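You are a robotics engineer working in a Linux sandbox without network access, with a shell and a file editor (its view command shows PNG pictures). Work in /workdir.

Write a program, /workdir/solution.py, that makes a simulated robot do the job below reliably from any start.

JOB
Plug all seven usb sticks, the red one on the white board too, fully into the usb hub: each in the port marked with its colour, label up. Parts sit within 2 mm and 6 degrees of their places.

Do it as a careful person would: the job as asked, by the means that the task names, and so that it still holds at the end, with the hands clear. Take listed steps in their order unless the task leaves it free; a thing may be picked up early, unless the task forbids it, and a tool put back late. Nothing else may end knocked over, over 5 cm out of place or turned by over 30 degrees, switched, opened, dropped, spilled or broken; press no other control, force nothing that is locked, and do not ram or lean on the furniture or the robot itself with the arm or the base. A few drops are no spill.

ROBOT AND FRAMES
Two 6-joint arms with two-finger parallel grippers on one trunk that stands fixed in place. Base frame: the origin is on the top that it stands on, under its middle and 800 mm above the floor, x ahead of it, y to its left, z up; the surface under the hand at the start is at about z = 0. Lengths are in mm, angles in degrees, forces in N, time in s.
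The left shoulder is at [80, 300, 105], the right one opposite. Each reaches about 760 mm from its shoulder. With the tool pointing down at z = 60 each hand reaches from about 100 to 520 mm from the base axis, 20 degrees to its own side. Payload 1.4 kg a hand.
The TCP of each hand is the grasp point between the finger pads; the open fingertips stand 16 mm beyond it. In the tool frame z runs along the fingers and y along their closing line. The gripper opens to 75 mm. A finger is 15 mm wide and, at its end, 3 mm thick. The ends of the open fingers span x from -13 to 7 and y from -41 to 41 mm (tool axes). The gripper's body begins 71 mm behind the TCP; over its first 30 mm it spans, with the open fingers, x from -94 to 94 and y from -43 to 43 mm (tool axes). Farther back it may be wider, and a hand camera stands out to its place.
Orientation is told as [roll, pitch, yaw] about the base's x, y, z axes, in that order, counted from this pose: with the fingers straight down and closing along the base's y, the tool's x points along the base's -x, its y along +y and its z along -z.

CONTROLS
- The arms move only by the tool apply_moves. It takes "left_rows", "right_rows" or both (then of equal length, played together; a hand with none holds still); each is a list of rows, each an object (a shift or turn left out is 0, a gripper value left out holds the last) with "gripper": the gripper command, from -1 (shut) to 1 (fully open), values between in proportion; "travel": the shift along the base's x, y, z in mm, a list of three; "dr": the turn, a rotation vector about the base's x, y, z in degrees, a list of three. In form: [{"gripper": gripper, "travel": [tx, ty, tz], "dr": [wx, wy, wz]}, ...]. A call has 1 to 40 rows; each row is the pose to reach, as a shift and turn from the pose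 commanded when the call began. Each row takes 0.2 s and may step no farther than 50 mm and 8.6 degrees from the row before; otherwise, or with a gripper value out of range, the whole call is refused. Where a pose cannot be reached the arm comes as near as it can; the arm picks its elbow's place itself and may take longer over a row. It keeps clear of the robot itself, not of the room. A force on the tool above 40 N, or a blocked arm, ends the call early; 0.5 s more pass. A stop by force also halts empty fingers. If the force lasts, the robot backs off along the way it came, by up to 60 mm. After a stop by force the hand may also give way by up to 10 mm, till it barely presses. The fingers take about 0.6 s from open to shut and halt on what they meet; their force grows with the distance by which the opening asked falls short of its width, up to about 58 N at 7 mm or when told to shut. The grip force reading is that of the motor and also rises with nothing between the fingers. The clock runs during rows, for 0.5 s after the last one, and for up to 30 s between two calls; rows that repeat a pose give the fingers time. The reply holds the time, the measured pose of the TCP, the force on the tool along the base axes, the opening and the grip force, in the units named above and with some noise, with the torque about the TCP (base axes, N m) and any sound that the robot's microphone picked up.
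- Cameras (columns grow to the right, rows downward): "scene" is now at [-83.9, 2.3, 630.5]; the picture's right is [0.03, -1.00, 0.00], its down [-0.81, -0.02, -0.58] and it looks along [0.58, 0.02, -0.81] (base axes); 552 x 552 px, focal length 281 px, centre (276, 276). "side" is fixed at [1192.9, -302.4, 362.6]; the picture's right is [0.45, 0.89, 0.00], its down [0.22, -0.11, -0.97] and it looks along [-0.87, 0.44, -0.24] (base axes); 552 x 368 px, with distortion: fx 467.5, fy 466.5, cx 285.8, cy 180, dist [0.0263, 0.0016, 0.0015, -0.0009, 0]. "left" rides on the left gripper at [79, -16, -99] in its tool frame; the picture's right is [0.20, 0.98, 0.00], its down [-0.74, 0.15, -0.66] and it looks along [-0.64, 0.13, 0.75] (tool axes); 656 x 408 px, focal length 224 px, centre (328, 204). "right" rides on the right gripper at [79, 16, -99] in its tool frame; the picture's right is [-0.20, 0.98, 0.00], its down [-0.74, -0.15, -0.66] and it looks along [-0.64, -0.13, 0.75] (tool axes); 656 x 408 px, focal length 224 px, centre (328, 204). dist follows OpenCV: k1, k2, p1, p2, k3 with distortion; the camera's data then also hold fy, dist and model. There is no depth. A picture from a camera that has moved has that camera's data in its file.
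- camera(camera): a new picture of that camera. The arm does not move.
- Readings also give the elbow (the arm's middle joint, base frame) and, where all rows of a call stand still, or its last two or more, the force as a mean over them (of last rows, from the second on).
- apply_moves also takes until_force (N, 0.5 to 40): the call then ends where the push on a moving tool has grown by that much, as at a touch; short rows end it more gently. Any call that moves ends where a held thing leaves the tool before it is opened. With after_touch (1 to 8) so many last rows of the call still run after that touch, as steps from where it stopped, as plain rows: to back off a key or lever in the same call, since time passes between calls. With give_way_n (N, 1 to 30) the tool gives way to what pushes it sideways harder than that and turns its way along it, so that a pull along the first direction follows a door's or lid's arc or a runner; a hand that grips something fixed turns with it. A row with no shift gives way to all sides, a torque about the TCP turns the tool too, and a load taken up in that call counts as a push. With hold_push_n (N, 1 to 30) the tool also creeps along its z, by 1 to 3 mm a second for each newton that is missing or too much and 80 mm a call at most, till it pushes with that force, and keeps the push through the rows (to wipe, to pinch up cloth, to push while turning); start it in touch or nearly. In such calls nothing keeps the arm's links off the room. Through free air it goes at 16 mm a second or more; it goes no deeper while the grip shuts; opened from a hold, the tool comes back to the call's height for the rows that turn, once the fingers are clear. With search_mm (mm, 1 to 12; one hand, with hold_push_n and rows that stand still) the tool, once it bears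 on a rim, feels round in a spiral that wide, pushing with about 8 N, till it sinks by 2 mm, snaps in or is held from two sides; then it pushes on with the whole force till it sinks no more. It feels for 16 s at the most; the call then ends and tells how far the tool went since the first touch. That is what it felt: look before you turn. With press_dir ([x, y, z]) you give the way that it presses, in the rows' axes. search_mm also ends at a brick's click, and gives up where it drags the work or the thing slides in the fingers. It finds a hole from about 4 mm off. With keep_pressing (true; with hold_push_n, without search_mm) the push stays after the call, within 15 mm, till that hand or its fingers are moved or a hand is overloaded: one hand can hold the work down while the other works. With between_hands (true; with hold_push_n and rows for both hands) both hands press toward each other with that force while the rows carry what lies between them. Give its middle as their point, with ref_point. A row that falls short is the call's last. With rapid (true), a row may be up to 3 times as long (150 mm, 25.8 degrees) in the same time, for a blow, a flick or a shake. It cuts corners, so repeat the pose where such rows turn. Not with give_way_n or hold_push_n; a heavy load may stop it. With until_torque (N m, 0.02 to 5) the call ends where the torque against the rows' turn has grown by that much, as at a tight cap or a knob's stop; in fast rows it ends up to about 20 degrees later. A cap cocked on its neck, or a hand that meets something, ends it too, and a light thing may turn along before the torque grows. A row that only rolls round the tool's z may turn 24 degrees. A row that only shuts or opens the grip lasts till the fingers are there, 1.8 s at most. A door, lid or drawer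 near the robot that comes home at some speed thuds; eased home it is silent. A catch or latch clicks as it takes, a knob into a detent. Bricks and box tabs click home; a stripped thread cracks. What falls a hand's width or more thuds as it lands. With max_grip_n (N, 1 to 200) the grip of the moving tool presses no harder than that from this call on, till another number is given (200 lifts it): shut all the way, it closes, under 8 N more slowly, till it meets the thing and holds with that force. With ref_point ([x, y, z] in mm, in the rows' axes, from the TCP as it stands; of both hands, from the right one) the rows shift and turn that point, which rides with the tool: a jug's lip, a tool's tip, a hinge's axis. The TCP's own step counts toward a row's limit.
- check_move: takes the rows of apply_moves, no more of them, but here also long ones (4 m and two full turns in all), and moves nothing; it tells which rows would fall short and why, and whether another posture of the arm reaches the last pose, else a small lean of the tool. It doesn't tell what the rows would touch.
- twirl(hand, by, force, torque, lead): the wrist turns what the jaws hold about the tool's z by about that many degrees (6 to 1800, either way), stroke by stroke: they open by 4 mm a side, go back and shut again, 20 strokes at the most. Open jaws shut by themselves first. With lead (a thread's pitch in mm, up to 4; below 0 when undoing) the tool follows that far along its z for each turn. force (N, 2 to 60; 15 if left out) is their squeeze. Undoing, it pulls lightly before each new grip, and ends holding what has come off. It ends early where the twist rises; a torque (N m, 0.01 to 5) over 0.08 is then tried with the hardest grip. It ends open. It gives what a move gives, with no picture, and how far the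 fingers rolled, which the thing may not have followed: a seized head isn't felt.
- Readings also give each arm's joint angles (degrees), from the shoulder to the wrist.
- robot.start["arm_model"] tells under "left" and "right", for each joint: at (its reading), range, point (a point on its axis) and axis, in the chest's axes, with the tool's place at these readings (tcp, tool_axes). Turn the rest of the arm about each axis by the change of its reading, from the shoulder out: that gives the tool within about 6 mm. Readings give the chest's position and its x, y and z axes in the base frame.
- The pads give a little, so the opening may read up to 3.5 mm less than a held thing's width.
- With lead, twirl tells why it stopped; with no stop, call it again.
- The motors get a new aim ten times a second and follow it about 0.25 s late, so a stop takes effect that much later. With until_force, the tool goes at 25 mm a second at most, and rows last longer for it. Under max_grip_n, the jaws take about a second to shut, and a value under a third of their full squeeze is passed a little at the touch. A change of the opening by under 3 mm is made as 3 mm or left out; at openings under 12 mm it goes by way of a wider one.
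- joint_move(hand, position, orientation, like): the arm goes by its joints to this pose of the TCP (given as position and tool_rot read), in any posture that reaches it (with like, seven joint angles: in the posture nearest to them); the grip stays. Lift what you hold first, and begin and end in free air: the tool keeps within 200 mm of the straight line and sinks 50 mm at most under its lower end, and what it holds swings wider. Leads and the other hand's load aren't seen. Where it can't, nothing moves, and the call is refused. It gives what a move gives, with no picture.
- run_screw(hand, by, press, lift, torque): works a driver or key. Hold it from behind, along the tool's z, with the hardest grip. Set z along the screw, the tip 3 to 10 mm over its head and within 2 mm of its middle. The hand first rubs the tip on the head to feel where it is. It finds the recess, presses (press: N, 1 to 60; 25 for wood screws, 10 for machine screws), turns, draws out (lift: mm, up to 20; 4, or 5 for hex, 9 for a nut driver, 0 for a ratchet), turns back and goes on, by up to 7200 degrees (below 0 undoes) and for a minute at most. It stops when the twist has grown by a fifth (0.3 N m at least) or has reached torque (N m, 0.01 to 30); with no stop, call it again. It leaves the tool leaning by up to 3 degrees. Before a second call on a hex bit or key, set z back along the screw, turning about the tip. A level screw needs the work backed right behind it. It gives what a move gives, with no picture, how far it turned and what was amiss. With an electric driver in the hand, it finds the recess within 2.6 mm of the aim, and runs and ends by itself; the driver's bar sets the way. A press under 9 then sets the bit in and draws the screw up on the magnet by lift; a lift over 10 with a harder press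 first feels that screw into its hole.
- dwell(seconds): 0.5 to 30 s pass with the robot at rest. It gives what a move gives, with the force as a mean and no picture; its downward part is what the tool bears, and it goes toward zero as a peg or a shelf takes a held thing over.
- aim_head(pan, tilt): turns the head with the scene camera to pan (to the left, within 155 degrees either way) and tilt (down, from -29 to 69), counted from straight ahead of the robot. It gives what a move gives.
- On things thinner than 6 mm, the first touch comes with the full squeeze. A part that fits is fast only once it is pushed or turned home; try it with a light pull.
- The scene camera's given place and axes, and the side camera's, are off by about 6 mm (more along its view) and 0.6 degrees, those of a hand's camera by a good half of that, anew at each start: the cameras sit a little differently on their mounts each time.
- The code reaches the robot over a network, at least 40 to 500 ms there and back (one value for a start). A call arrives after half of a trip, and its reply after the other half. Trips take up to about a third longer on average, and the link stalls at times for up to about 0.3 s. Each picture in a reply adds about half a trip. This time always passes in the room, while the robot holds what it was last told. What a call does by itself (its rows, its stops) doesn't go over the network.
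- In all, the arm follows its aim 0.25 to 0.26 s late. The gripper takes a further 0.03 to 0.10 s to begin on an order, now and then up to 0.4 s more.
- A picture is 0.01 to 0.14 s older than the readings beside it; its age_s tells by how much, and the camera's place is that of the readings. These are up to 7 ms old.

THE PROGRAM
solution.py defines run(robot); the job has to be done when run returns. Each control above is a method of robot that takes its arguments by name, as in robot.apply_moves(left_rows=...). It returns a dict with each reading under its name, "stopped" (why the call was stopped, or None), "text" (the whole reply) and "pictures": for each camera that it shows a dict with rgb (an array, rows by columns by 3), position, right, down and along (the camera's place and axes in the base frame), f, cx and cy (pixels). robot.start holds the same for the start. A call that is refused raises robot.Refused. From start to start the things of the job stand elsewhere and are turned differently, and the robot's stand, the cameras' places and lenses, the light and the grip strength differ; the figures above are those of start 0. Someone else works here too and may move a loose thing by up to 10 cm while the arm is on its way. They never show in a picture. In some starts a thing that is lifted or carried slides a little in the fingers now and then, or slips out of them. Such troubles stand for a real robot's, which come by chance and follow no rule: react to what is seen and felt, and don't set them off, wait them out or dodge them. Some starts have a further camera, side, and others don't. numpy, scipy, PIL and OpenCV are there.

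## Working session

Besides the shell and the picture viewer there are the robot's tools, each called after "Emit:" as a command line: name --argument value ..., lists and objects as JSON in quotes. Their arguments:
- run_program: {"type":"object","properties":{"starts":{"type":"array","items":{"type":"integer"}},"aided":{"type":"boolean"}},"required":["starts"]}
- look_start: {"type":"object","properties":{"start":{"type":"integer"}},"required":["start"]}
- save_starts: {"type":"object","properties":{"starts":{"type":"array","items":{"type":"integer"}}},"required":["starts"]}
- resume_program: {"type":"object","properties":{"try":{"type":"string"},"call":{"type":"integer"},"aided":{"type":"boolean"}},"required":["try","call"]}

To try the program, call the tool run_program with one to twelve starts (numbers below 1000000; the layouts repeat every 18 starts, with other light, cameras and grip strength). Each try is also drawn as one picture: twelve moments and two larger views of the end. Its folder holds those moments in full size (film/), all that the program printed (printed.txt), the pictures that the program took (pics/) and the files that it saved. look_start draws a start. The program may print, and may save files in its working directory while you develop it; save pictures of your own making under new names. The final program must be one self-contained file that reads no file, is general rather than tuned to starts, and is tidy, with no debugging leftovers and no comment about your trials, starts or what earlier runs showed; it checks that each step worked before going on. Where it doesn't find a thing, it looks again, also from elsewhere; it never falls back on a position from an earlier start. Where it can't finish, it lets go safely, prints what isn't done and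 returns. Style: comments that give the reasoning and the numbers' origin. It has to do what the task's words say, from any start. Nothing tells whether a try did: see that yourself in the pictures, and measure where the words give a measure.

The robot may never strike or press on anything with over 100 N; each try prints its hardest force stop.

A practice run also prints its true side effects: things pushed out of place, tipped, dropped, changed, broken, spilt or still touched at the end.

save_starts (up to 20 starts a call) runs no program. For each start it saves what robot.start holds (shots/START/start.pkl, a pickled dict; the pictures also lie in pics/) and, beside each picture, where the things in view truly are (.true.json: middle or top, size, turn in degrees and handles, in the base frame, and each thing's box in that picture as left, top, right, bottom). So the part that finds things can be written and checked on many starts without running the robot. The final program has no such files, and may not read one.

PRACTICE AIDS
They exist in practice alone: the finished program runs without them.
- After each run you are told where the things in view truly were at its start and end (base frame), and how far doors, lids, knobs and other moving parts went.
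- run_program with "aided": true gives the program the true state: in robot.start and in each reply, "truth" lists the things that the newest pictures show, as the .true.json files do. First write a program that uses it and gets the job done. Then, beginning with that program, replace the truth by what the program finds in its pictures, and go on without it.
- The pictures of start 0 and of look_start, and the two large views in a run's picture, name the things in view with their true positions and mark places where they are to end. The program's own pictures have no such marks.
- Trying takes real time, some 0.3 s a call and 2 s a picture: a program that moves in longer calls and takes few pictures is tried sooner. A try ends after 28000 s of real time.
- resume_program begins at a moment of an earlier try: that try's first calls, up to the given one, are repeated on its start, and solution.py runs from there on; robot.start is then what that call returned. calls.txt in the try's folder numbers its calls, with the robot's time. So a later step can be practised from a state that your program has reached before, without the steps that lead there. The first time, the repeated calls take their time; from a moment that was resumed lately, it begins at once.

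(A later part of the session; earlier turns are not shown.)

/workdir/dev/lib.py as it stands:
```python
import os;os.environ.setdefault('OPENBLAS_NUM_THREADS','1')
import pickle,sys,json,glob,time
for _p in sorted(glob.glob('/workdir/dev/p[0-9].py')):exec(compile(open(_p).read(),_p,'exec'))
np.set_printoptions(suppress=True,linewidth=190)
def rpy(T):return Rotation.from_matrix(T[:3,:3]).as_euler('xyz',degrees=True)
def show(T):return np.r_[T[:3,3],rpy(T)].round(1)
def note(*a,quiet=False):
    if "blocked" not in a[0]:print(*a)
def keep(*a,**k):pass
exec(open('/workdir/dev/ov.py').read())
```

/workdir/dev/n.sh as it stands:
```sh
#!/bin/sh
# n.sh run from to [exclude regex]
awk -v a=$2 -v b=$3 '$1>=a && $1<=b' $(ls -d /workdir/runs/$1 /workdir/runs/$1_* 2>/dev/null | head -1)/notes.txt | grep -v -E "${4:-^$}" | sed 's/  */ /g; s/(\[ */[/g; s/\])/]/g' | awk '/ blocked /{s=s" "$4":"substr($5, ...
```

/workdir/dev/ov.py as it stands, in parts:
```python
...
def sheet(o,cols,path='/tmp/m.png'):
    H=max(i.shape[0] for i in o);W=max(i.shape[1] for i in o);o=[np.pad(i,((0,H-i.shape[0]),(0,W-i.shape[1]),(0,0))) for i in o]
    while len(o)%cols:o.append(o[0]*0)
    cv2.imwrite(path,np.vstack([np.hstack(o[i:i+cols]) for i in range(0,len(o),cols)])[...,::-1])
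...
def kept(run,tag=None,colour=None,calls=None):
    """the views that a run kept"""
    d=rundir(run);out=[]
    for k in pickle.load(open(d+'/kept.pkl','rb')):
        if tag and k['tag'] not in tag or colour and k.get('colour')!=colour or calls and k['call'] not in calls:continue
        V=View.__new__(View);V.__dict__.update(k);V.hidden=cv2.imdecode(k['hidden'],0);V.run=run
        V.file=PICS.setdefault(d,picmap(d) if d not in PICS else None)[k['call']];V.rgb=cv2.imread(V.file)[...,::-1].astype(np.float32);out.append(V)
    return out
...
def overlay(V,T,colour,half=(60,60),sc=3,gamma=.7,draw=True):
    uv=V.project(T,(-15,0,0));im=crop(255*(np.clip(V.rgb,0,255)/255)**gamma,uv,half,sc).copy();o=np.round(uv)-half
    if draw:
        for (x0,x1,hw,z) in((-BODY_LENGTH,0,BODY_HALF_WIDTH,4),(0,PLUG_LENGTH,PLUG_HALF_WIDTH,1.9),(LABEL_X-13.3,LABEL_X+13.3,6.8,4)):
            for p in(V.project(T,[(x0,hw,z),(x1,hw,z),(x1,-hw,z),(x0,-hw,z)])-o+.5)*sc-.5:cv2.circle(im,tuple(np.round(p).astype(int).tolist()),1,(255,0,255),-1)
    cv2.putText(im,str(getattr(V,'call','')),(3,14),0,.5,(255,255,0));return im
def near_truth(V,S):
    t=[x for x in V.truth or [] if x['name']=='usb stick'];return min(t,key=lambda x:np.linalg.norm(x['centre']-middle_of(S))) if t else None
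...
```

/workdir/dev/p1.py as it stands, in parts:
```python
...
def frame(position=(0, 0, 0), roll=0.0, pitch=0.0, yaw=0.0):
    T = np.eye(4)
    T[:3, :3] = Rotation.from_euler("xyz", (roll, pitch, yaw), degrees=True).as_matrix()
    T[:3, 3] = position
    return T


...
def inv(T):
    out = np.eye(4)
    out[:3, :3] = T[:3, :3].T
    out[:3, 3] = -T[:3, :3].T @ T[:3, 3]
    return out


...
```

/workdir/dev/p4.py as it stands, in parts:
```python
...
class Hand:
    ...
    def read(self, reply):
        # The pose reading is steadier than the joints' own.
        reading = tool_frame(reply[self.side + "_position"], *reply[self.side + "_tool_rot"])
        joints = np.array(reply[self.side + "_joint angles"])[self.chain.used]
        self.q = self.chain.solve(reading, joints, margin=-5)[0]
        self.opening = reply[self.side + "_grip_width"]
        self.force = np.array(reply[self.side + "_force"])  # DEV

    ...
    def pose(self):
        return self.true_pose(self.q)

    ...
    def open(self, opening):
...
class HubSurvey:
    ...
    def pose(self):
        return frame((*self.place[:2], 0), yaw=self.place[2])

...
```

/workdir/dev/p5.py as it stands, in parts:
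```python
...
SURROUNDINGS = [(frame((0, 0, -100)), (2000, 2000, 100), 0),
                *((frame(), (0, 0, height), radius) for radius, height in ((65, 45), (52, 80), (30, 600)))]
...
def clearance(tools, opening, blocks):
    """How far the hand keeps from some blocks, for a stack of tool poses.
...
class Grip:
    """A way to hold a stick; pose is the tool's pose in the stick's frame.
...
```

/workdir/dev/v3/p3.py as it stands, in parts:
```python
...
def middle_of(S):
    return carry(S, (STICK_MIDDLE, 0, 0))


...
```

Emit:
run_program --starts '[128,139,142,143,135,137]' --aided true

```text
start 128: the program ran to its end; ended at 2161 s after 1332 calls; force stops 1, the hardest at 40 N; side effects: none; picture: runs/024_start128/film.png
truly, at the start (base frame, mm): usb stick middle [621.0, 393.0, 17.0], turned -89.0 degrees; usb stick middle [317.0, 23.0, 4.0], turned -10.0 degrees; usb stick middle [81.0, -123.0, 4.0], turned 73.0 degrees; usb stick middle [159.0, -11.0, 4.0], turned 115.0 degrees; usb stick middle [137.0, -240.0, 4.0], turned 170.0 degrees; usb stick middle [420.0, -91.0, 4.0], turned 120.0 degrees; usb stick middle [424.0, 24.0, 4.0], turned -175.0 degrees; bench scale middle [375.0, -350.0, 9.0], turned -90.0 degrees; camera target plate middle [474.0, 314.0, 14.0], turned -91.0 degrees; crimp pin middle [354.0, 344.0, 3.0], turned -59.0 degrees; copier power key middle [540.0, -316.0, 46.0], slid to -0.0 (shut 0.0, open 2.0); copier copy key middle [540.0, -360.0, 46.0], slid to -0.0 (shut 0.0, open 2.0); dowel pin middle [366.0, 141.0, 29.0], turned -90.0 degrees; bench scale tare button middle [289.0, -405.0, 19.0], slid to -0.0 (shut 0.0, open 2.0); dowel pin middle [314.0, 141.0, 29.0], turned -90.0 degrees;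 pin stand middle [340.0, 115.0, 9.0], turned -90.0 degrees
truly, at the end (base frame, mm): usb stick middle [195.0, 53.0, 31.0], turned -91.0 degrees; usb stick middle [179.0, 272.0, 4.0], turned 180.0 degrees; usb stick middle [193.0, 226.0, 23.0], turned -180.0 degrees; usb stick middle [193.0, 180.0, 23.0], turned 180.0 degrees; usb stick middle [193.0, 134.0, 23.0], turned 180.0 degrees; usb stick middle [193.0, 88.0, 23.0], turned -179.0 degrees; usb stick middle [193.0, 42.0, 23.0], turned -180.0 degrees; bench scale middle [375.0, -350.0, 9.0], turned -90.0 degrees; bench scale tare button middle [289.0, -405.0, 19.0], slid to -0.0 (shut 0.0, open 2.0); crimp pin middle [354.0, 344.0, 3.0], turned -59.0 degrees; copier check key middle [540.0, -400.0, 46.0], slid to -0.0 (shut 0.0, open 2.0); red test lead middle [345.0, 544.0, 3.0]; copier copy key middle [540.0, -360.0, 46.0], slid to -0.0 (shut 0.0, open 2.0); copier erase key middle [540.0, -440.0, 46.0], slid to -0.0 (shut 0.0, open 2.0); steel parts dish middle [340.0, -540.0, 21.0], turned -90.0 degrees; camera target plate middle [474.0, 314.0, 14.0], turned -91.0 degrees
truly, parts that move: copier power key slides from 0 (shut) to 2 (open) mm: -0 at the start, -0 to -0 on the way, -0 at the end; copier copy key slides from 0 (shut) to 2 (open) mm: -0 at the start, -0 to -0 on the way, -0 at the end; bench scale tare button slides from 0 (shut) to 2 (open) mm: -0 at the start, -0 to -0 on the way, -0 at the end; copier check key slides from 0 (shut) to 2 (open) mm: -0 at the start, -0 to -0 on the way, -0 at the end; copier erase key slides from 0 (shut) to 2 (open) mm: -0 at the start, -0 to -0 on the way, -0 at the end; pendant reverse key slides from 0 (shut) to 2 (open) mm: -0 at the start, -0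 to -0 on the way, -0 at the end; pendant minus key slides from 0 (shut) to 2 (open) mm: -0 at the start, -0 to -0 on the way, -0 at the end; pendant stop key slides from 0 (shut) to 2 (open) mm: -0 at the start, -0 to -0 on the way, -0 at the end
111 !! red left (0, 6, -42) red stopped in row 1 (left hand): the force on the tool passed its limit at 40 N (the readings a
123 !! trouble red it does not stay in one place
133 !! trouble red it does not stay in one place
143 !! trouble red it does not stay in one place
153 !! trouble red it does not stay in one place
163 !! trouble red it does not stay in one place
173 !! trouble red it does not stay in one place
217 white in None left
217 !! lost white there is no way to take it to its port
248 !! lost white it is not where it seemed to be
252 !! lost white it is not where it seemed to be
Not plugged in: red, white
{'or': 12.3, 'gr': 12.5, 'bl': 12.4, 'ye': 11.9}
real 2940 cpu 399 sim 2161 loud 32

start 139: the program ran to its end; ended at 1426 s after 799 calls; force stops 0; side effects: none; picture: runs/024_start139/film.png
truly, at the start (base frame, mm): usb stick middle [550.0, 373.0, 17.0], turned -86.0 degrees; usb stick middle [338.0, 163.0, 4.0], turned -177.0 degrees; usb stick middle [380.0, -285.0, 4.0], turned 152.0 degrees; usb stick middle [336.0, -161.0, 4.0], turned -124.0 degrees; usb stick middle [102.0, -62.0, 4.0], turned 90.0 degrees; usb stick middle [309.0, -80.0, 4.0], turned 68.0 degrees; usb stick middle [71.0, -163.0, 4.0], turned 158.0 degrees; camera target plate middle [408.0, 287.0, 14.0], turned -88.0 degrees; copier copy key middle [490.0, -460.0, 46.0], slid to -0.0 (shut 0.0, open 2.0); bench scale middle [325.0, -450.0, 9.0], turned -90.0 degrees; red test lead middle [295.0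, 444.0, 3.0]; white plastic board middle [539.0, 429.0, 6.0], turned -87.0 degrees; copier check key middle [490.0, -500.0, 46.0], slid to -0.0 (shut 0.0, open 2.0); pendant reverse key middle [540.0, 117.0, 26.0], slid to -0.0 (shut 0.0, open 2.0); stick copier middle [530.0, -480.0, 23.0], turned -90.0 degrees; pendant power key middle [542.0, 93.0, 26.0], slid to -0.0 (shut 0.0, open 2.0)
truly, at the end (base frame, mm): usb stick middle [144.0, 67.0, 4.0], turned 106.0 degrees; usb stick middle [143.0, 172.0, 23.0], turned -179.0 degrees; usb stick middle [143.0, 126.0, 23.0], turned -180.0 degrees; usb stick middle [143.0, 80.0, 23.0], turned -180.0 degrees; usb stick middle [143.0, 34.0, 23.0], turned 180.0 degrees; usb stick middle [143.0, -12.0, 23.0], turned 179.0 degrees; usb stick middle [143.0, -58.0, 23.0], turned -180.0 degrees; copier power key middle [490.0, -416.0, 46.0], slid to -0.0 (shut 0.0, open 2.0); bench scale middle [325.0, -450.0, 9.0], turned -90.0 degrees; copier copy key middle [490.0, -460.0, 46.0], slid to -0.0 (shut 0.0, open 2.0); red test lead middle [295.0, 444.0, 3.0]; copier check key middle [490.0, -500.0, 46.0], slid to -0.0 (shut 0.0, open 2.0); camera target plate middle [408.0, 287.0, 14.0], turned -88.0 degrees; stick copier middle [530.0, -480.0, 23.0], turned -90.0 degrees; bench scale tare button middle [239.0, -505.0, 19.0], slid to -0.0 (shut 0.0, open 2.0); white plastic board middle [539.0, 429.0, 6.0], turned -87.0 degrees
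truly, parts that move: copier copy key slides from 0 (shut) to 2 (open) mm: -0 at the start, -0 to -0 on the way, -0 at the end; copier check key slides from 0 (shut) to 2 (open) mm: -0 at the start, -0 to -0 on the way, -0 at the end; pendant reverse key slides from 0 (shut) to 2 (open) mm: -0 at the start, -0 to -0 on the way, -0 at the end; pendant power key slides from 0 (shut) to 2 (open) mm: -0 at the start, -0 to -0 on the way, -0 at the end; copier power key slides from 0 (shut) to 2 (open) mm: -0 at the start, -0 to -0 on the way, -0 at the end; copier erase key slides from 0 (shut) to 2 (open) mm: -0 at the start, -0 to -0 on the way, -0 at the end; bench scale tare button slides from 0 (shut) to 2 (open) mm: -0 at the start, -0 to -0 on the way, -0 at the end; pendant stop key slides from 0 (shut) to 2 (open) mm: -0 at the start, -0 to -0 on the way, -0 at the end
31    cal skipped right -70.0 there is no way for the arm
125 !! red left (0, -21, 24, 8) red the hand does not get to its place
127    ?? off left [-0.2  5.3 23.   1.9 -2.2 -2.5]
133 !! lost red there is no way to take it to its port
161 !! lost red there is no way to take it to its port
188 !! lost red there is no way to take it to its port
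215 !! lost red there is no way to take it to its port
219 !! lost red there is no way to take it to its port
219 !! lost red it is nowhere to be seen
331 !! yellow left (0, 6, 0) yellow the hand does not get to its place
417 !! lost red it is nowhere to be seen
Not plugged in: red
{'bl': 12.9, 'wh': 12.0, 'gr': 12.7, 'or': 12.4, 'ye': 12.1}
real 2114 cpu 272 sim 1426 loud 18

start 142: the program ran to its end; ended at 1104 s after 620 calls; force stops 0; side effects: none; picture: runs/024_start142/film.png
truly, at the start (base frame, mm): usb stick middle [623.0, 301.0, 17.0], turned -80.0 degrees; usb stick middle [246.0, -249.0, 4.0], turned 45.0 degrees; usb stick middle [371.0, -104.0, 4.0], turned 92.0 degrees; usb stick middle [364.0, 183.0, 4.0], turned -92.0 degrees; usb stick middle [334.0, -197.0, 4.0], turned 44.0 degrees; usb stick middle [162.0, -304.0, 4.0], turned -71.0 degrees; usb stick middle [400.0, -290.0, 4.0], turned 97.0 degrees; crimp pin middle [354.0, 244.0, 3.0], turned -59.0 degrees; camera target plate middle [491.0, 200.0, 14.0], turned -82.0 degrees; bench scale middle [375.0, -450.0, 9.0], turned -90.0 degrees; red test lead middle [345.0, 444.0, 3.0]; copier power key middle [540.0, -416.0, 46.0], slid to -0.0 (shut 0.0, open 2.0); copier copy key middle [540.0, -460.0, 46.0], slid to -0.0 (shut 0.0, open 2.0); white plastic board middle [606.0, 355.0, 6.0], turned -81.0 degrees; bench scale tare button middle [289.0, -505.0, 19.0], slid to -0.0 (shut 0.0, open 2.0); copier check key middle [540.0, -500.0, 46.0], slid to -0.0 (shut 0.0, open 2.0)
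truly, at the end (base frame, mm): usb stick middle [193.0, 218.0, 23.0], turned -180.0 degrees; usb stick middle [193.0, 172.0, 23.0], turned 180.0 degrees; usb stick middle [193.0, 126.0, 23.0], turned 180.0 degrees; usb stick middle [193.0, 80.0, 23.0], turned 180.0 degrees; usb stick middle [193.0, 34.0, 23.0], turned 179.0 degrees; usb stick middle [193.0, -12.0, 23.0], turned 180.0 degrees; usb stick middle [193.0, -58.0, 23.0], turned 180.0 degrees; bench scale middle [375.0, -450.0, 9.0], turned -90.0 degrees; red test lead middle [345.0, 444.0, 3.0]; bench scale tare button middle [289.0, -505.0, 19.0], slid to -0.0 (shut 0.0, open 2.0); copier power key middle [540.0, -416.0, 46.0], slid to -0.0 (shut 0.0, open 2.0); copier copy key middle [540.0, -460.0, 46.0], slid to -0.0 (shut 0.0, open 2.0); crimp pin middle [354.0, 244.0, 3.0], turned -59.0 degrees; copier check key middle [540.0, -500.0, 46.0], slid to -0.0 (shut 0.0, open 2.0); copier erase key middle [540.0, -540.0, 46.0], slid to -0.0 (shut 0.0, open 2.0); stick copier middle [580.0, -480.0, 23.0], turned -90.0 degrees
truly, parts that move: copier power key slides from 0 (shut) to 2 (open) mm: -0 at the start, -0 to -0 on the way, -0 at the end; copier copy key slides from 0 (shut) to 2 (open) mm: -0 at the start, -0 to -0 on the way, -0 at the end; bench scale tare button slides from 0 (shut) to 2 (open) mm: -0 at the start, -0 to -0 on the way, -0 at the end; copier check key slides from 0 (shut) to 2 (open) mm: -0 at the start, -0 to -0 on the way, -0 at the end; copier erase key slides from 0 (shut) to 2 (open) mm: -0 at the start, -0 to -0 on the way, -0 at the end; pendant reverse key slides from 0 (shut) to 2 (open) mm: -0 at the start, -0 to -0 on the way, -0 at the end; pendant minus key slides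 from 0 (shut) to 2 (open) mm: -0 at the start, -0 to -0 on the way, -0 at the end; pendant stop key slides from 0 (shut) to 2 (open) mm: -0 at the start, -0 to -0 on the way, -0 at the end
66 !! red left (-90, -28, 0) 24 the hand does not get to its place
337   swept blue [0.5 1.2 1.3] [0.5 1.2 1.4] [-3.6 -1.2  1.7]
344   swept blue [4.3 1.7 1.4] [4.2 1.8 1.4] [-2.5  1.2  2.9]
All seven sticks are plugged in.
{'re': 11.9, 'wh': 11.4, 'gr': 12.8, 'or': 12.5, 'bl': 12.8, 'ye': 12.7}
real 1754 cpu 204 sim 1103 loud 3

start 143: the program ran to its end; ended at 1027 s after 564 calls; force stops 0; side effects: none; picture: runs/024_start143/film.png
truly, at the start (base frame, mm): usb stick middle [630.0, 318.0, 17.0], turned -93.0 degrees; usb stick middle [327.0, 139.0, 4.0], turned 57.0 degrees; usb stick middle [119.0, -78.0, 4.0], turned -132.0 degrees; usb stick middle [146.0, -344.0, 4.0], turned -64.0 degrees; usb stick middle [219.0, -209.0, 4.0], turned -120.0 degrees; usb stick middle [364.0, -225.0, 4.0], turned 99.0 degrees; usb stick middle [362.0, -111.0, 4.0], turned 12.0 degrees; crimp pin middle [354.0, 244.0, 3.0], turned -59.0 degrees; camera target plate middle [479.0, 250.0, 14.0], turned -95.0 degrees; bench scale middle [375.0, -450.0, 9.0], turned -90.0 degrees; red test lead middle [345.0, 444.0, 3.0]; copier power key middle [540.0, -416.0, 46.0], slid to -0.0 (shut 0.0, open 2.0); bench scale tare button middle [289.0, -505.0, 19.0], slid to -0.0 (shut 0.0, open 2.0); copier check key middle [540.0, -500.0, 46.0], slid to -0.0 (shut 0.0, open 2.0); white plastic board middle [627.0, 375.0, 6.0], turned -94.0 degrees; dowel pin middle [366.0, 41.0, 29.0], turned -90.0 degrees
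truly, at the end (base frame, mm): usb stick middle [193.0, 217.0, 23.0], turned -179.0 degrees; usb stick middle [193.0, 172.0, 23.0], turned -180.0 degrees; usb stick middle [193.0, 126.0, 23.0], turned 180.0 degrees; usb stick middle [193.0, 80.0, 23.0], turned -180.0 degrees; usb stick middle [193.0, 34.0, 23.0], turned 180.0 degrees; usb stick middle [193.0, -12.0, 23.0], turned 180.0 degrees; usb stick middle [193.0, -58.0, 23.0], turned 180.0 degrees; bench scale middle [375.0, -450.0, 9.0], turned -90.0 degrees; red test lead middle [345.0, 444.0, 3.0]; bench scale tare button middle [289.0, -505.0, 19.0], slid to -0.0 (shut 0.0, open 2.0); crimp pin middle [354.0, 244.0, 3.0], turned -59.0 degrees; copier power key middle [540.0, -416.0, 46.0], slid to -0.0 (shut 0.0, open 2.0); camera target plate middle [479.0, 250.0, 14.0], turned -95.0 degrees; copier copy key middle [540.0, -460.0, 46.0], slid to -0.0 (shut 0.0, open 2.0); copier check key middle [540.0, -500.0, 46.0], slid to -0.0 (shut 0.0, open 2.0); copier erase key middle [540.0, -540.0, 46.0], slid to -0.0 (shut 0.0, open 2.0)
truly, parts that move: copier power key slides from 0 (shut) to 2 (open) mm: -0 at the start, -0 to -0 on the way, -0 at the end; bench scale tare button slides from 0 (shut) to 2 (open) mm: -0 at the start, -0 to -0 on the way, -0 at the end; copier check key slides from 0 (shut) to 2 (open) mm: -0 at the start, -0 to -0 on the way, -0 at the end; copier copy key slides from 0 (shut) to 2 (open) mm: -0 at the start, -0 to -0 on the way, -0 at the end; copier erase key slides from 0 (shut) to 2 (open) mm: -0 at the start, -0 to -0 on the way, -0 at the end; pendant reverse key slides from 0 (shut) to 2 (open) mm: -0 at the start, -0 to -0 on the way, -0 at the end; pendant minus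 key slides from 0 (shut) to 2 (open) mm: -0 at the start, -0 to -0 on the way, -0 at the end; pendant run key slides from 0 (shut) to 2 (open) mm: -0 at the start, -0 to -0 on the way, -0 at the end
168 !! orange right (180, -8, 0) 33 the hand does not get to its place
All seven sticks are plugged in.
{'gr': 12.8, 're': 11.6, 'wh': 12.0, 'or': 12.4, 'bl': 13.0, 'ye': 11.9}
real 1616 cpu 198 sim 1027 loud 1

start 135: the program ran to its end; ended at 976 s after 492 calls; force stops 0; side effects: none; picture: runs/024_start135/film.png
truly, at the start (base frame, mm): usb stick middle [671.0, 261.0, 17.0], turned -92.0 degrees; usb stick middle [374.0, -325.0, 4.0], turned -139.0 degrees; usb stick middle [475.0, -131.0, 4.0], turned -93.0 degrees; usb stick middle [154.0, -137.0, 4.0], turned -42.0 degrees; usb stick middle [347.0, -150.0, 4.0], turned -113.0 degrees; usb stick middle [405.0, -203.0, 4.0], turned 105.0 degrees; usb stick middle [166.0, -224.0, 4.0], turned 47.0 degrees; crimp pin middle [404.0, 194.0, 3.0], turned -59.0 degrees; red test lead middle [395.0, 394.0, 3.0]; camera target plate middle [522.0, 190.0, 14.0], turned -94.0 degrees; bench scale middle [425.0, -500.0, 9.0], turned -90.0 degrees; dowel pin middle [416.0, -61.0, 29.0], turned -90.0 degrees; dowel pin middle [364.0, -61.0, 29.0], turned -90.0 degrees; copier power key middle [590.0, -466.0, 46.0], slid to -0.0 (shut 0.0, open 2.0); pin stand middle [390.0, -35.0, 9.0], turned -90.0 degrees; bench scale tare button middle [339.0, -555.0, 19.0], slid to -0.0 (shut 0.0, open 2.0)
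truly, at the end (base frame, mm): usb stick middle [243.0, 168.0, 23.0], turned -180.0 degrees; usb stick middle [243.0, 122.0, 23.0], turned 180.0 degrees; usb stick middle [243.0, 76.0, 23.0], turned 180.0 degrees; usb stick middle [243.0, 30.0, 23.0], turned 180.0 degrees; usb stick middle [243.0, -16.0, 23.0], turned 180.0 degrees; usb stick middle [243.0, -62.0, 23.0], turned 180.0 degrees; usb stick middle [243.0, -108.0, 23.0], turned 180.0 degrees; red test lead middle [395.0, 394.0, 3.0]; bench scale middle [425.0, -500.0, 9.0], turned -90.0 degrees; bench scale tare button middle [339.0, -555.0, 19.0], slid to -0.0 (shut 0.0, open 2.0); copier power key middle [590.0, -466.0, 46.0], slid to -0.0 (shut 0.0, open 2.0); crimp pin middle [404.0, 194.0, 3.0], turned -59.0 degrees; copier copy key middle [590.0, -510.0, 46.0], slid to -0.0 (shut 0.0, open 2.0); copier check key middle [590.0, -550.0, 46.0], slid to -0.0 (shut 0.0, open 2.0); camera target plate middle [522.0, 190.0, 14.0], turned -94.0 degrees; steel parts dish middle [390.0, -690.0, 21.0], turned -90.0 degrees
truly, parts that move: copier power key slides from 0 (shut) to 2 (open) mm: -0 at the start, -0 to -0 on the way, -0 at the end; bench scale tare button slides from 0 (shut) to 2 (open) mm: -0 at the start, -0 to -0 on the way, -0 at the end; copier copy key slides from 0 (shut) to 2 (open) mm: -0 at the start, -0 to -0 on the way, -0 at the end; copier check key slides from 0 (shut) to 2 (open) mm: -0 at the start, -0 to -0 on the way, -0 at the end; copier erase key slides from 0 (shut) to 2 (open) mm: -0 at the start, -0 to -0 on the way, -0 at the end; pendant reverse key slides from 0 (shut) to 2 (open) mm: -0 at the start, -0 to -0 on the way, -0 at the end; pendant minus key slides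 from 0 (shut) to 2 (open) mm: -0 at the start, -0 to -0 on the way, -0 at the end; pendant stop key slides from 0 (shut) to 2 (open) mm: -0 at the start, -0 to -0 on the way, -0 at the end
252 !! blue left (0, -28, 0) blue the hand does not get to its place
All seven sticks are plugged in.
{'or': 12.7, 're': 11.8, 'wh': 12.4, 'gr': 12.8, 'bl': 12.3, 'ye': 12.8}
real 1533 cpu 188 sim 976 loud 1

start 137: the program ran to its end; ended at 876 s after 572 calls; force stops 0; side effects: none; picture: runs/024_start137/film.png
truly, at the start (base frame, mm): usb stick middle [569.0, 303.0, 17.0], turned -81.0 degrees; usb stick middle [265.0, -77.0, 4.0], turned 22.0 degrees; usb stick middle [185.0, -237.0, 4.0], turned 66.0 degrees; usb stick middle [370.0, -109.0, 4.0], turned 85.0 degrees; usb stick middle [278.0, 125.0, 4.0], turned 9.0 degrees; usb stick middle [380.0, -308.0, 4.0], turned -14.0 degrees; usb stick middle [102.0, -119.0, 4.0], turned -144.0 degrees; camera target plate middle [436.0, 204.0, 14.0], turned -83.0 degrees; crimp pin middle [304.0, 244.0, 3.0], turned -59.0 degrees; white plastic board middle [553.0, 358.0, 6.0], turned -82.0 degrees; copier copy key middle [490.0, -460.0, 46.0], slid to -0.0 (shut 0.0, open 2.0); bench scale middle [325.0, -450.0, 9.0], turned -90.0 degrees; red test lead middle [295.0, 444.0, 3.0]; copier check key middle [490.0, -500.0, 46.0], slid to -0.0 (shut 0.0, open 2.0); pendant reverse key middle [540.0, 117.0, 26.0], slid to -0.0 (shut 0.0, open 2.0); stick copier middle [530.0, -480.0, 23.0], turned -90.0 degrees
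truly, at the end (base frame, mm): usb stick middle [143.0, 217.0, 23.0], turned -178.0 degrees; usb stick middle [143.0, 172.0, 23.0], turned 180.0 degrees; usb stick middle [143.0, 126.0, 23.0], turned -180.0 degrees; usb stick middle [143.0, 80.0, 23.0], turned -180.0 degrees; usb stick middle [143.0, 34.0, 23.0], turned 180.0 degrees; usb stick middle [143.0, -12.0, 23.0], turned 180.0 degrees; usb stick middle [143.0, -58.0, 23.0], turned -180.0 degrees; bench scale middle [325.0, -450.0, 9.0], turned -90.0 degrees; copier power key middle [490.0, -416.0, 46.0], slid to -0.0 (shut 0.0, open 2.0); red test lead middle [295.0, 444.0, 3.0]; copier copy key middle [490.0, -460.0, 46.0], slid to -0.0 (shut 0.0, open 2.0); copier check key middle [490.0, -500.0, 46.0], slid to -0.0 (shut 0.0, open 2.0); bench scale tare button middle [239.0, -505.0, 19.0], slid to -0.0 (shut 0.0, open 2.0); stick copier middle [530.0, -480.0, 23.0], turned -90.0 degrees; crimp pin middle [304.0, 244.0, 3.0], turned -59.0 degrees; white plastic board middle [553.0, 358.0, 6.0], turned -82.0 degrees
truly, parts that move: copier copy key slides from 0 (shut) to 2 (open) mm: -0 at the start, -0 to -0 on the way, -0 at the end; copier check key slides from 0 (shut) to 2 (open) mm: -0 at the start, -0 to -0 on the way, -0 at the end; pendant reverse key slides from 0 (shut) to 2 (open) mm: -0 at the start, -0 to -0 on the way, -0 at the end; copier power key slides from 0 (shut) to 2 (open) mm: -0 at the start, -0 to -0 on the way, -0 at the end; copier erase key slides from 0 (shut) to 2 (open) mm: -0 at the start, -0 to -0 on the way, -0 at the end; bench scale tare button slides from 0 (shut) to 2 (open) mm: -0 at the start, -0 to -0 on the way, -0 at the end; pendant minus key slides from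 0 (shut) to 2 (open) mm: -0 at the start, -0 to -0 on the way, -0 at the end; pendant run key slides from 0 (shut) to 2 (open) mm: -0 at the start, -0 to -0 on the way, -0 at the end
31    cal skipped right -70.0 there is no way for the arm
All seven sticks are plugged in.
{'re': 12.5, 'wh': 11.8, 'gr': 12.8, 'or': 12.3, 'bl': 12.4, 'ye': 12.3}
real 1494 cpu 198 sim 876 loud 1
```

```bash
cd /workdir; W=170 dev/n.sh 024_start128 78 125 "leads"; echo; W=170 dev/n.sh 024_start128 176 218 "leads|BLOCK|blocked"
```

```text
 79 298 load orange [0.58, 0.35, 0.36] False ((0.52), [-0.1, 0. , -0.1, -0.4, 0.1, 0. ])
 79 298 hub (2.6, [1.1, 0. , 0.5], [-0.1, -0.2, 0.2])
 79 298 swept orange [4.1 0.2 0.3] [ 3.8 -0.4 0.3] [-2.3 -1.3 -1.5]
 80 306 pushed orange 18.0 [11.2 -0.7 0.5] [ 1.2 -0.7 -1. ]
 81 312 pushed orange 22.0 [11.4 0.2 0.1] [ 0.5 -2.4 -0.5]
 84 315 hub (2.7, [0. , -0.4, 0.5], [-0. , -0.1, -0.2])
 84 315 depth orange 0.84 9 ((0.44), [12.3, -0. , -0.2, 0.4, 1. , 0.1])
 84 315 orange in 12.3 left
 BLOCKED  red:l(0,-8,0) red:l(0,6,0) red:l(0,-18,0) red:l(0,-28,0) red:l(0,-7,-16) red:l(0,-7,16) red:l(0,-7,-24) red:l(0,-36,0) red:l(0,-14,-16) red:l(0,-14,16) red:l(0,
 84 315 plan [('left', (-90, -28, 0), [-96.0, 45.0], ('left', (0, 6, -42), 'red')]
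 86 334 spot red 0.8 [-3. 0. 1.] 0 ((-0.0), (0.32), 'red', 0.81)
 86 334 plan [('left', (-90, -28, 0), [-96.0, 45.0], ('left', (0, 6, -42), 'red')]
 86 334 red left (-90, -28, 0) to 125
 89 340 inspect red 0.77 ((0.36), [0.3, 0.1, 0.2, 0.5, -0.4, 0.6])
 90 344 ground 5 0.7 z 11.6 [-3.1 0. 0.3]
 95 353 grasp [-1.8 0.6 -1.5 -0. -0.5 -0. ] 55.9 [ 0.3 0.1 -0.1]
 100 366 load red [0.54, 0.39, 0.21] True ((0.52), [1. , -0.6, 2.3, -0.2, -1.4, 1.1])
 100 366 hub (1.3, [0. , 0.7, -0.4], [-0. , 0.1, 0.1])
 101 370 set [-1. 1.3 -0.3 0.3 0.3 -0.2] [ 0.1 -0.7 0.8]
 103 373 plan [('left', (0, 6, -42), 'red')]
 105 381 inspect red 0.74 ((0.53), [-0.1, 0.6, -0.7, 0.2, -0. , -2.1])
 105 381 plan [('left', (0, 6, -42), 'red')]
 105 381 red left (0, 6, -42) to red
 107 384 inspect red 0.74 ((0.56), [0.2, -0.8, 0.7, 0.7, 0.5, 0.8])
 111 392 !! red left (0, 6, -42) red stopped in row 1 (left hand): the force on the tool passed its limit at 40 N (the readings are from after the 
 113 395 plan [('left', (0, 6, -46), 'red')]
 115 399 inspect red 0.77 ((0.49), [0.2, 5.7, -3.8, 0.5, -0.6, -0.1])
 115 399 plan [('left', (0, -8, 0), [24.0, 45.0], ('left', (0, 6, -42), 'red')]
 117 407 inspect red 0.73 ((0.46), [1.1, -5.3, 0.2, 0.2, 0.2, -0.9])
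 117 407 plan [('left', (0, 6, -46), 'red')]
 119 414 inspect red 0.74 ((0.52), [0. , 3.5, -2.7, 0.5, -0.1, -0.2])
 119 414 plan [('left', (0, -8, 0), [24.0, 45.0], ('left', (0, 6, -42), 'red')]
 121 422 inspect red 0.72 ((0.46), [1.8, -5.2, 0.8, 0.1, 0.2, 0.2])
 121 422 plan [('left', (0, 6, -46), 'red')]
 123 429 inspect red 0.79 ((0.52), [-0.2, 3. , -2.4, 0.5, -0.1, 0. ])
 123 429 !! trouble red it does not stay in one place
 123 429 plan [('left', (0, -8, 0), [24.0, 45.0], ('left', (0, 6, -42), 'red')]
 125 436 inspect red 0.7 ((0.45), [1.4, -5.3, 0.3, 0.2, 0.1, 0.1])
 125 436 plan [('left', (0, 6, -46), 'red')]

 178 633 inspect white 0.73 ((0.46), [0.3, -0. , 0.2, 0.2, -1. , -0. ])
 179 637 ground 5 -0.7 z 3.1 [-2.3 1. 2. ]
 184 645 grasp [-0.6 -0.7 -0. 0.1 -0.2 0.1] 18.4 [-0.5 0.5 -0.4]
 191 663 load white [0.64, 0.36, 0.28] False ((0.49), [-0.3, -0.6, 0.6, -1.4, -1.3, -0.3])
 191 663 hub None
 192 667 set [-0.6 1. -1.2 0.4 0.3 0. ] [ 0.2 -0.6 0.9]
 194 670 plan [('left', (0, -14, 24), 'white')]
 197 688 inspect white 0.74 ((0.45), [0. , -1. , -0.9, 0. , 0.8, 0.3])
 197 688 plan [('left', (0, -14, 24), 'white')]
 197 688 white left (0, -14, 24) to white
 199 691 inspect white 0.6 ((0.57), [0. , -0.2, -0.3, -0.3, 0.9, -0.5])
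 203 699 grasp [ 0.1 -0.2 -0.4 0.3 0.2 0.1] 19.9 [ 0.4 0. -0.1]
 208 713 load white [0.36, 0.18, 0.25] False ((0.69), [-0.5, 0.9, -0.1, 1.5, -0.3, -0.2])
 208 713 hub (0.9, [0.2, 0.2, 0.5], [0.1, 0.2, -0.2])
 212 721 load white [0.36, 0.2, 0.28] True ((0.58), [0.5, -0.4, -0.7, -2.4, 4.6, -0.1])
 212 721 hub (0.7, [1. , -1. , 0.2], [-0.1, -0.1, -0.2])
 212 721 touch white [-0.1 -4. -2.7] [-0. -4. -2.7 -2.5 5.2 -0. ] grip [ 0.3 0.6 -1.2 -1.2 4.1 -0.3] [-2.1 0. -0.2]
 214 730 load white [0.35, 0.24, 0.41] True ((0.8), [1.4, 3.2, 3. , 0.8, 9.3, -0.4])
 214 730 hub (0.6, [1.6, -1.1, -0.3], [-0.3, -0.1, -0.6])
 214 730 swept white [ 3. -0.1 -1.5] [ 3.7 3.2 -0.1] [-1.1 1.5 -2.2]
 214 730 dropped rows [ 0 1 2 3 4 5 6 7 8 9 10 11 12 13 14 15 16 17 18 19 20 21 22 23 24 25 26] of 27
 214 730 pushed white 18.0 [ 4.2 0. -0. ] [-1.1 1.5 -2.2]
 214 730 dropped rows [ 0 1 2 3 4 5 6 7 8 9 10 11 12 13 14 15 16 17 18 19 20 21 22 23 24 25 26] of 27
 214 730 pushed white 22.0 [ 4.2 0. -0. ] [-1.1 1.5 -2.2]
 217 735 hub (1.5, [-0.1, -0.4, 0.4], [0.1, -0.1, -0.3])
 217 735 depth white 0.29 5 ((0.42), [-0.3, -0.5, 0.5, 0.7, -17.5, 1.1])
 217 735 white in None left
 217 735 !! lost white there is no way to take it to its port
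```

```bash
cd /workdir && cat > /tmp/t33.py <<'E'
exec(open('/workdir/dev/lib.py').read())
import sys
run=sys.argv[1];calls=list(map(int,sys.argv[2:]))
o=[]
for V in kept(run,calls=calls):
    T=V.fit[0] if getattr(V,'fit',None) else inv(V.pose)@V.S
    o.append(overlay(V,T,V.colour,half=(70,55),sc=2 if len(calls)>6 else 3))
    t=near_truth(V,V.pose@T)
    print(V.call,V.tag,middle_of(V.pose@T).round(1),rpy(V.pose@T).round(),t and (t['centre'],t['yaw'],t.get('tilt')))
sheet(o,4 if len(calls)>6 else 3)
E
python3 /tmp/t33.py 024_start128 105 107 115 117 199 208 212 214 217; sed -n '/^ *108/,/^ *113/p' runs/024_start128/calls.txt | cut -c1-200
```

```text
105 spot [218.9  68.7  50.2] [ 0.  0. 44.] ([219.0, 73.0, 50.0], -136.0, 0)
105 inspect [218.1  69.4  49.6] [ 0. -0. 42.] ([219.0, 73.0, 50.0], -136.0, 0)
107 inspect [218.3  68.8  51. ] [ 1.  0. 42.] ([219.0, 73.0, 50.0], -136.0, 0)
115 spot [219.1  68.8  50.2] [ 0.  0. 42.] ([215.0, 77.0, 50.0], -137.0, 0)
115 inspect [215.4  73.1  46.3] [ 0. -1. 42.] ([215.0, 77.0, 50.0], -137.0, 0)
117 spot [211.5  73.9  50.2] [-0.  0. 42.] ([215.0, 77.0, 50.0], -137.0, 0)
117 inspect [215.7  70.9  50.5] [ 0.  0. 41.] ([215.0, 77.0, 50.0], -137.0, 0)
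199 inspect [221.3 310.   50.2] [ -0.   1. -57.] ([216.0, 313.0, 50.0], 125.0, 0)
208 load [179.  269.3  63.9] [ 1. -0. -2.] ([174.0, 273.0, 63.0], 180.0, 1)
212 load [187.5 263.1  23.2] [-2.  5. -2.] ([181.0, 268.0, 22.0], -180.0, 2)
214 load [192.2 270.1  27.1] [ 1.  9. -2.] ([185.0, 272.0, 21.0], -180.0, 4)
217 depth [187.5 266.8  15.3] [  1. -18.  -1.] ([184.0, 272.0, 13.0], -180.0, 19)
108 202.3 s camera
109 202.6 s check_move
110 202.9 s check_move
111 210.2 s apply_moves
112 210.4 s camera
113 210.8 s check_move
1080 1698.5 s apply_moves
1081 1698.7 s camera
1082 1699.1 s check_move
1083 1699.3 s check_move
1084 1703.8 s apply_moves
1085 1706.4 s apply_moves
1086 1706.6 s camera
1087 1707.0 s check_move
1088 1707.2 s check_move
1089 1713.5 s apply_moves
1090 1713.8 s camera
1091 1714.1 s check_move
1092 1714.3 s check_move
1093 1718.5 s apply_moves
1094 1721.8 s apply_moves
1095 1722.0 s camera
1096 1722.4 s check_move
1097 1722.6 s check_move
1098 1729.9 s apply_moves
1099 1730.2 s camera
1100 1730.5 s check_move
1101 1730.8 s check_move
1102 1736.3 s apply_moves
1103 1754.2 s camera
1104 1754.5 s check_move
1105 1754.8 s check_move
1106 1758.9 s apply_moves
1107 1759.1 s camera
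1108 1759.5 s check_move
1109 1759.7 s check_move
1110 1764.3 s apply_moves
1111 1766.8 s apply_moves
1112 1767.0 s camera
1113 1767.4 s check_move
1114 1767.6 s check_move
1115 1774.0 s apply_moves
1116 1774.2 s camera
1117 1774.5 s check_move
1118 1774.7 s check_move
1119 1780.7 s apply_moves
1120 1783.2 s apply_moves
1121 1783.5 s camera
1122 1783.8 s check_move
1123 1784.0 s check_move
1124 1790.2 s apply_moves
1125 1790.4 s camera
1126 1790.7 s check_move
1127 1790.9 s check_move
1128 1796.1 s apply_moves
1129 1796.3 s check_move
1130 1796.5 s check_move
```

View /tmp/m.png

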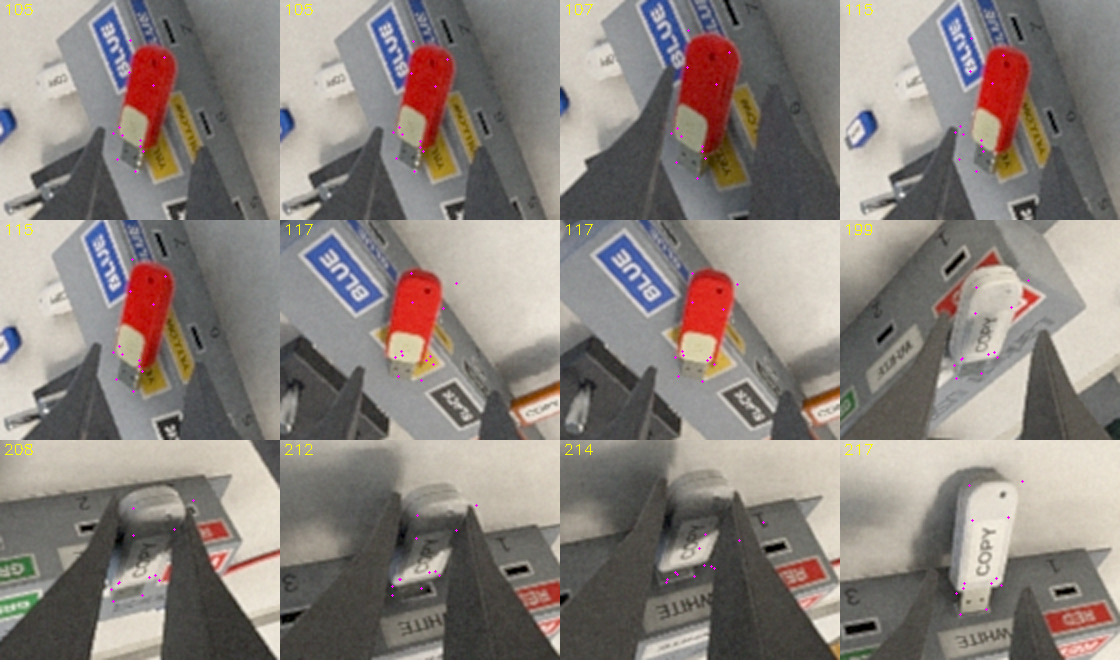

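```bash
cd /workdir && cat > /tmp/t34.py <<'E'
import pickle,sys,numpy as np
np.set_printoptions(suppress=True,linewidth=190)
run,side,a,b=sys.argv[1],sys.argv[2],int(sys.argv[3]),int(sys.argv[4])
L=pickle.load(open(f'/workdir/runs/{run}/log.pkl','rb'))
for n,k,o in L[1:]:
    if a<=o['call']<=b:
        if n=='apply_moves':
            r=k.get(side+'_rows')
            if r:print(o['call'],len(r),'g',r[0].get('gripper'),k.get('max_grip_n'),'to',np.round(r[-1]['travel'],1),'| pos',o[side+'_position'],o[side+'_tool_rot'],'F',o[side+'_force'],'w',o[side+'_grip_width'],o[side+'_grasp_force'],(o['stopped'] or '')[:30],'REACH' if 'out of reach' in o['text'] else '')
        elif n=='check_move' and len(sys.argv)>5 and 'short' in o['text']:print('  chk',o['text'][:int(sys.argv[5])])
E
python3 /tmp/t34.py 024_start128 left 106 113; python3 /tmp/t34.py 024_start128 left 210 214 420; grep -h "grasp" runs/02[24]*/notes.txt | awk '{print}' | grep -v -E " (18|55|56)\.[0-9] " | cut -c1-90 | tail -22
```

```text
106 8 g None None to [ 16.2 -22.9 -34.1] | pos [195.5, 79.5, 70.0] [-40.8, 5.2, 40.6] F [-0.9, 0.3, -0.2] w 29.8 0.1  
108 9 g None None to [ 10.9 -14.7 -17.7] | pos [205.4, 64.4, 51.5] [-40.9, 5.1, 40.9] F [0.8, 0.0, 0.5] w 29.8 0.1  
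109 1 g -1.0 5 to [0. 0. 0.] | pos [205.5, 63.5, 53.0] [-41.2, 5.2, 41.0] F [-0.3, 1.0, 0.4] w 19.8 6.8  
110 1 g -1.0 15 to [0. 0. 0.] | pos [206.0, 64.0, 53.0] [-41.2, 5.3, 40.9] F [-0.6, 0.2, -1.1] w 19.6 14.4  
111 1 g -1.0 200 to [0. 0. 0.] | pos [204.5, 62.4, 58.7] [-42.1, 6.0, 40.8] F [-1.3, 1.7, 0.9] w 7.8 51.5 stopped in row 1 (left hand):  
112 1 g -0.28 None to [0. 0. 0.] | pos [204.8, 63.1, 56.3] [-41.6, 6.0, 40.9] F [0.3, -0.4, -0.7] w 26.8 0.1  
113 4 g None None to [-9.1 13.7 17.5] | pos [195.0, 77.9, 71.1] [-41.3, 5.9, 41.1] F [-0.5, -0.3, -1.1] w 26.8 0.0  
210 6 g None None to [ 3. -2. -0.] | pos [162.0, 266.6, 34.7] [24.4, -12.0, -4.7] F [1.0, -0.9, -0.2] w 19.9 50.6  
211 10 g None None to [17.4 -4.6  0.7] | pos [166.9, 266.7, 34.1] [24.5, -11.6, -4.5] F [-2.1, 0.0, -0.2] w 19.9 50.2  
213 35 g None None to [ 0.3  4.  -2. ] | pos [169.6, 270.3, 30.9] [27.6, -16.8, -5.3] F [-1.1, 1.5, -2.2] w 19.9 50.9  
  chk left hand would fall short: row 1, 2, 3, 4, 5, 6, 7, 8, 9, 10, 11, 12, 13, 14, 15, 16, 17, 18, 19, 20, 21, 22, 23, 24, 25, 26, 27 (row 1: the arm would meet the robot's body; short by 4.0 mm and 3.0 degrees; no clear posture reaches the last pose from here; it does with the tool turned by [-2.0, 14.0, 6.0] degrees about the base axes)
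  chk left hand would fall short: row 1, 2, 3, 4, 5, 6, 7, 8, 9, 10, 11, 12, 13, 14, 15, 16, 17, 18, 19, 20, 21, 22, 23, 24, 25, 26, 27 (row 1: the arm would meet the robot's body; short by 4.0 mm and 3.0 degrees; no clear posture reaches the last pose from here; it does with the tool turned by [-2.0, 14.0, 6.0] degrees about the base axes)
  87   260   grasp [-0.2 -0.9 -0.8  0.2  0.1 -0.1] 19.2 [-0.4  0.5  0.4]
 139   378   grasp [ 0.4  1.3 -0.  -0.   0.2 -0.3] 20.0 [-0.3  0.5  0.2]
 205   527   grasp [ 0.7 -0.2  0.4  0.   0.  -0.1] 20.0 [-0.7  0.2 -0.1]
 173   538   grasp [ 0.1 -0.1 -0.4  0.   0.2 -0.1] 19.9 [-1.2 -0.4  0.9]
 129   374   grasp [ 0.2  0.2 -0.3  0.   0.  -0.1] 19.7 [0.5 0.4 1.3]
 153   434   grasp [ 0.8 -0.6  1.3  0.1 -0.1 -0. ] 19.7 [0.5 0.  0.1]
 114   334   grasp [0.8 0.4 0.4 0.1 0.  0.1] 19.8 [-1.4  0.3  0.5]
 120   346   grasp [ 0.3  0.2 -0.1  0.1  0.  -0.1] 19.8 [-0.3 -0.3  0.4]
 203   699   grasp [ 0.1 -0.2 -0.4  0.3  0.2  0.1] 19.9 [ 0.4  0.  -0.1]
 490  1605   grasp [-0.1  0.9  0.3  0.1 -0.1 -0.1] 7.8 [-1.6  1.7  1.7]
  89   299   grasp [-0.6  0.1  0.1  0.1 -0.1 -0.1] 19.9 [-1.4 -1.8  1.8]
 119   430   grasp [-0.4 -0.6 -0.7 -0.2  0.2 -0.1] 19.8 [-0.5 -1.   0.6]
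```

```bash
cd /workdir && cat > /tmp/t35.py <<'E'
exec(open('/workdir/dev/lib.py').read())
hub=(frame((25.5,0,0)),(25.5,160,46),0)
for name,y in(('red',138),('white',92)):
  for depth in (13.5,7):
    print(name,depth,'pitch 0 3 6 9 12 15 18')
    for roll in (-42,-37,-33,-28,28,33,37,42):
        print('%4d'%roll,' '.join('%5.1f'%clearance(frame((depth-13.5,y,23))@Grip(0,p,roll).pose,27,[hub,SURROUNDINGS[0]]) for p in(0,3,6,9,12,15,18)),end='  |' if roll in(-42,-33,28,37) else '\n')
E
python3 /tmp/t35.py; W=2000 dev/n.sh 024_start128 84 84 "plan|depth|hub| in " | tr ' ' '\n' | grep -E "red:" | tr '\n' ' '
```

```text
red 13.5 pitch 0 3 6 9 12 15 18
 -42   4.1   2.4   1.1   0.0  -0.9  -1.9  -3.4  | -37   4.1   2.6   1.2   0.0  -0.9  -1.7  -3.0
 -33   3.9   2.4   1.1   0.0  -0.9  -1.7  -2.6  | -28   2.9   2.1   1.1   0.0  -0.9  -1.7  -2.5
  28  -2.7  -4.3  -5.9  -7.9  -9.9 -12.1 -14.2  |  33  -5.8  -7.6  -9.3 -10.8 -12.2 -13.7 -16.0
  37  -7.0  -8.7 -10.6 -12.5 -14.5 -16.6 -18.7  |  42  -9.3 -11.0 -12.9 -14.9 -16.8 -18.9 -21.0
red 7 pitch 0 3 6 9 12 15 18
 -42   6.2   6.2   4.8   3.1   1.8   0.2  -1.5  | -37   7.4   6.1   4.5   3.2   1.8   0.7  -0.9
 -33   7.0   5.4   3.9   2.8   1.6   0.4  -0.8  | -28   5.9   4.3   2.9   1.9   0.9  -0.2  -1.2
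  28   0.4  -1.5  -3.6  -5.7  -7.9 -10.2 -12.3  |  33  -2.4  -4.3  -6.2  -7.9 -10.5 -13.8 -15.8
  37  -4.8  -6.7  -8.6 -11.3 -14.1 -16.0 -18.4  |  42  -7.8 -10.5 -13.5 -15.7 -17.5 -19.9 -21.5
white 13.5 pitch 0 3 6 9 12 15 18
 -42  -9.3 -11.0 -12.9 -14.9 -16.8 -18.9 -21.0  | -37  -7.0  -8.7 -10.6 -12.5 -14.5 -16.6 -18.7
 -33  -5.8  -7.6  -9.3 -10.8 -12.2 -13.7 -16.0  | -28  -2.7  -4.3  -5.9  -7.9  -9.9 -12.1 -14.2
  28  -2.7  -4.3  -5.9  -7.9  -9.9 -12.1 -14.2  |  33  -5.8  -7.6  -9.3 -10.8 -12.2 -13.7 -16.0
  37  -7.0  -8.7 -10.6 -12.5 -14.5 -16.6 -18.7  |  42  -9.3 -11.0 -12.9 -14.9 -16.8 -18.9 -21.0
white 7 pitch 0 3 6 9 12 15 18
 -42  -7.8 -10.5 -13.5 -15.7 -17.5 -19.9 -21.5  | -37  -4.8  -6.7  -8.6 -11.3 -14.1 -16.0 -18.4
 -33  -2.4  -4.3  -6.2  -7.9 -10.5 -13.8 -15.8  | -28   0.4  -1.5  -3.6  -5.7  -7.9 -10.2 -12.3
  28   0.4  -1.5  -3.6  -5.7  -7.9 -10.2 -12.3  |  33  -2.4  -4.3  -6.2  -7.9 -10.5 -13.8 -15.8
  37  -4.8  -6.7  -8.6 -11.3 -14.1 -16.0 -18.4  |  42  -7.8 -10.5 -13.5 -15.7 -17.5 -19.9 -21.5
```

```bash
cd /workdir && awk '$2>383 && $2<394' runs/024_start128/calls.txt; cat > solution.py <<'E'
def run(robot):
    def show(tag,r):print(tag,r['left_grip_width'],r['left_grasp_force'],r['left_position'],r['stopped'] or '',flush=True)
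    for f in (5,15,20):
        show(f,robot.apply_moves(left_rows=[{'gripper':-1}],max_grip_n=f))
    show('lift',robot.apply_moves(left_rows=[{'travel':[0,0,5*k]} for k in range(1,5)]))
    for f in (20,27,34,41,48,200):
        show(f,robot.apply_moves(left_rows=[{'gripper':-1}],max_grip_n=f))
        r=robot.dwell(seconds=20);print('   ',r['left_grip_width'])
        if r['left_grip_width']<12:break
E
```

```text
231 384.0 s apply_moves
232 384.3 s camera
233 385.0 s check_move
234 387.5 s apply_moves
235 389.8 s apply_moves
236 390.7 s apply_moves
237 391.8 s apply_moves
238 392.9 s apply_moves
239 393.2 s check_move
```

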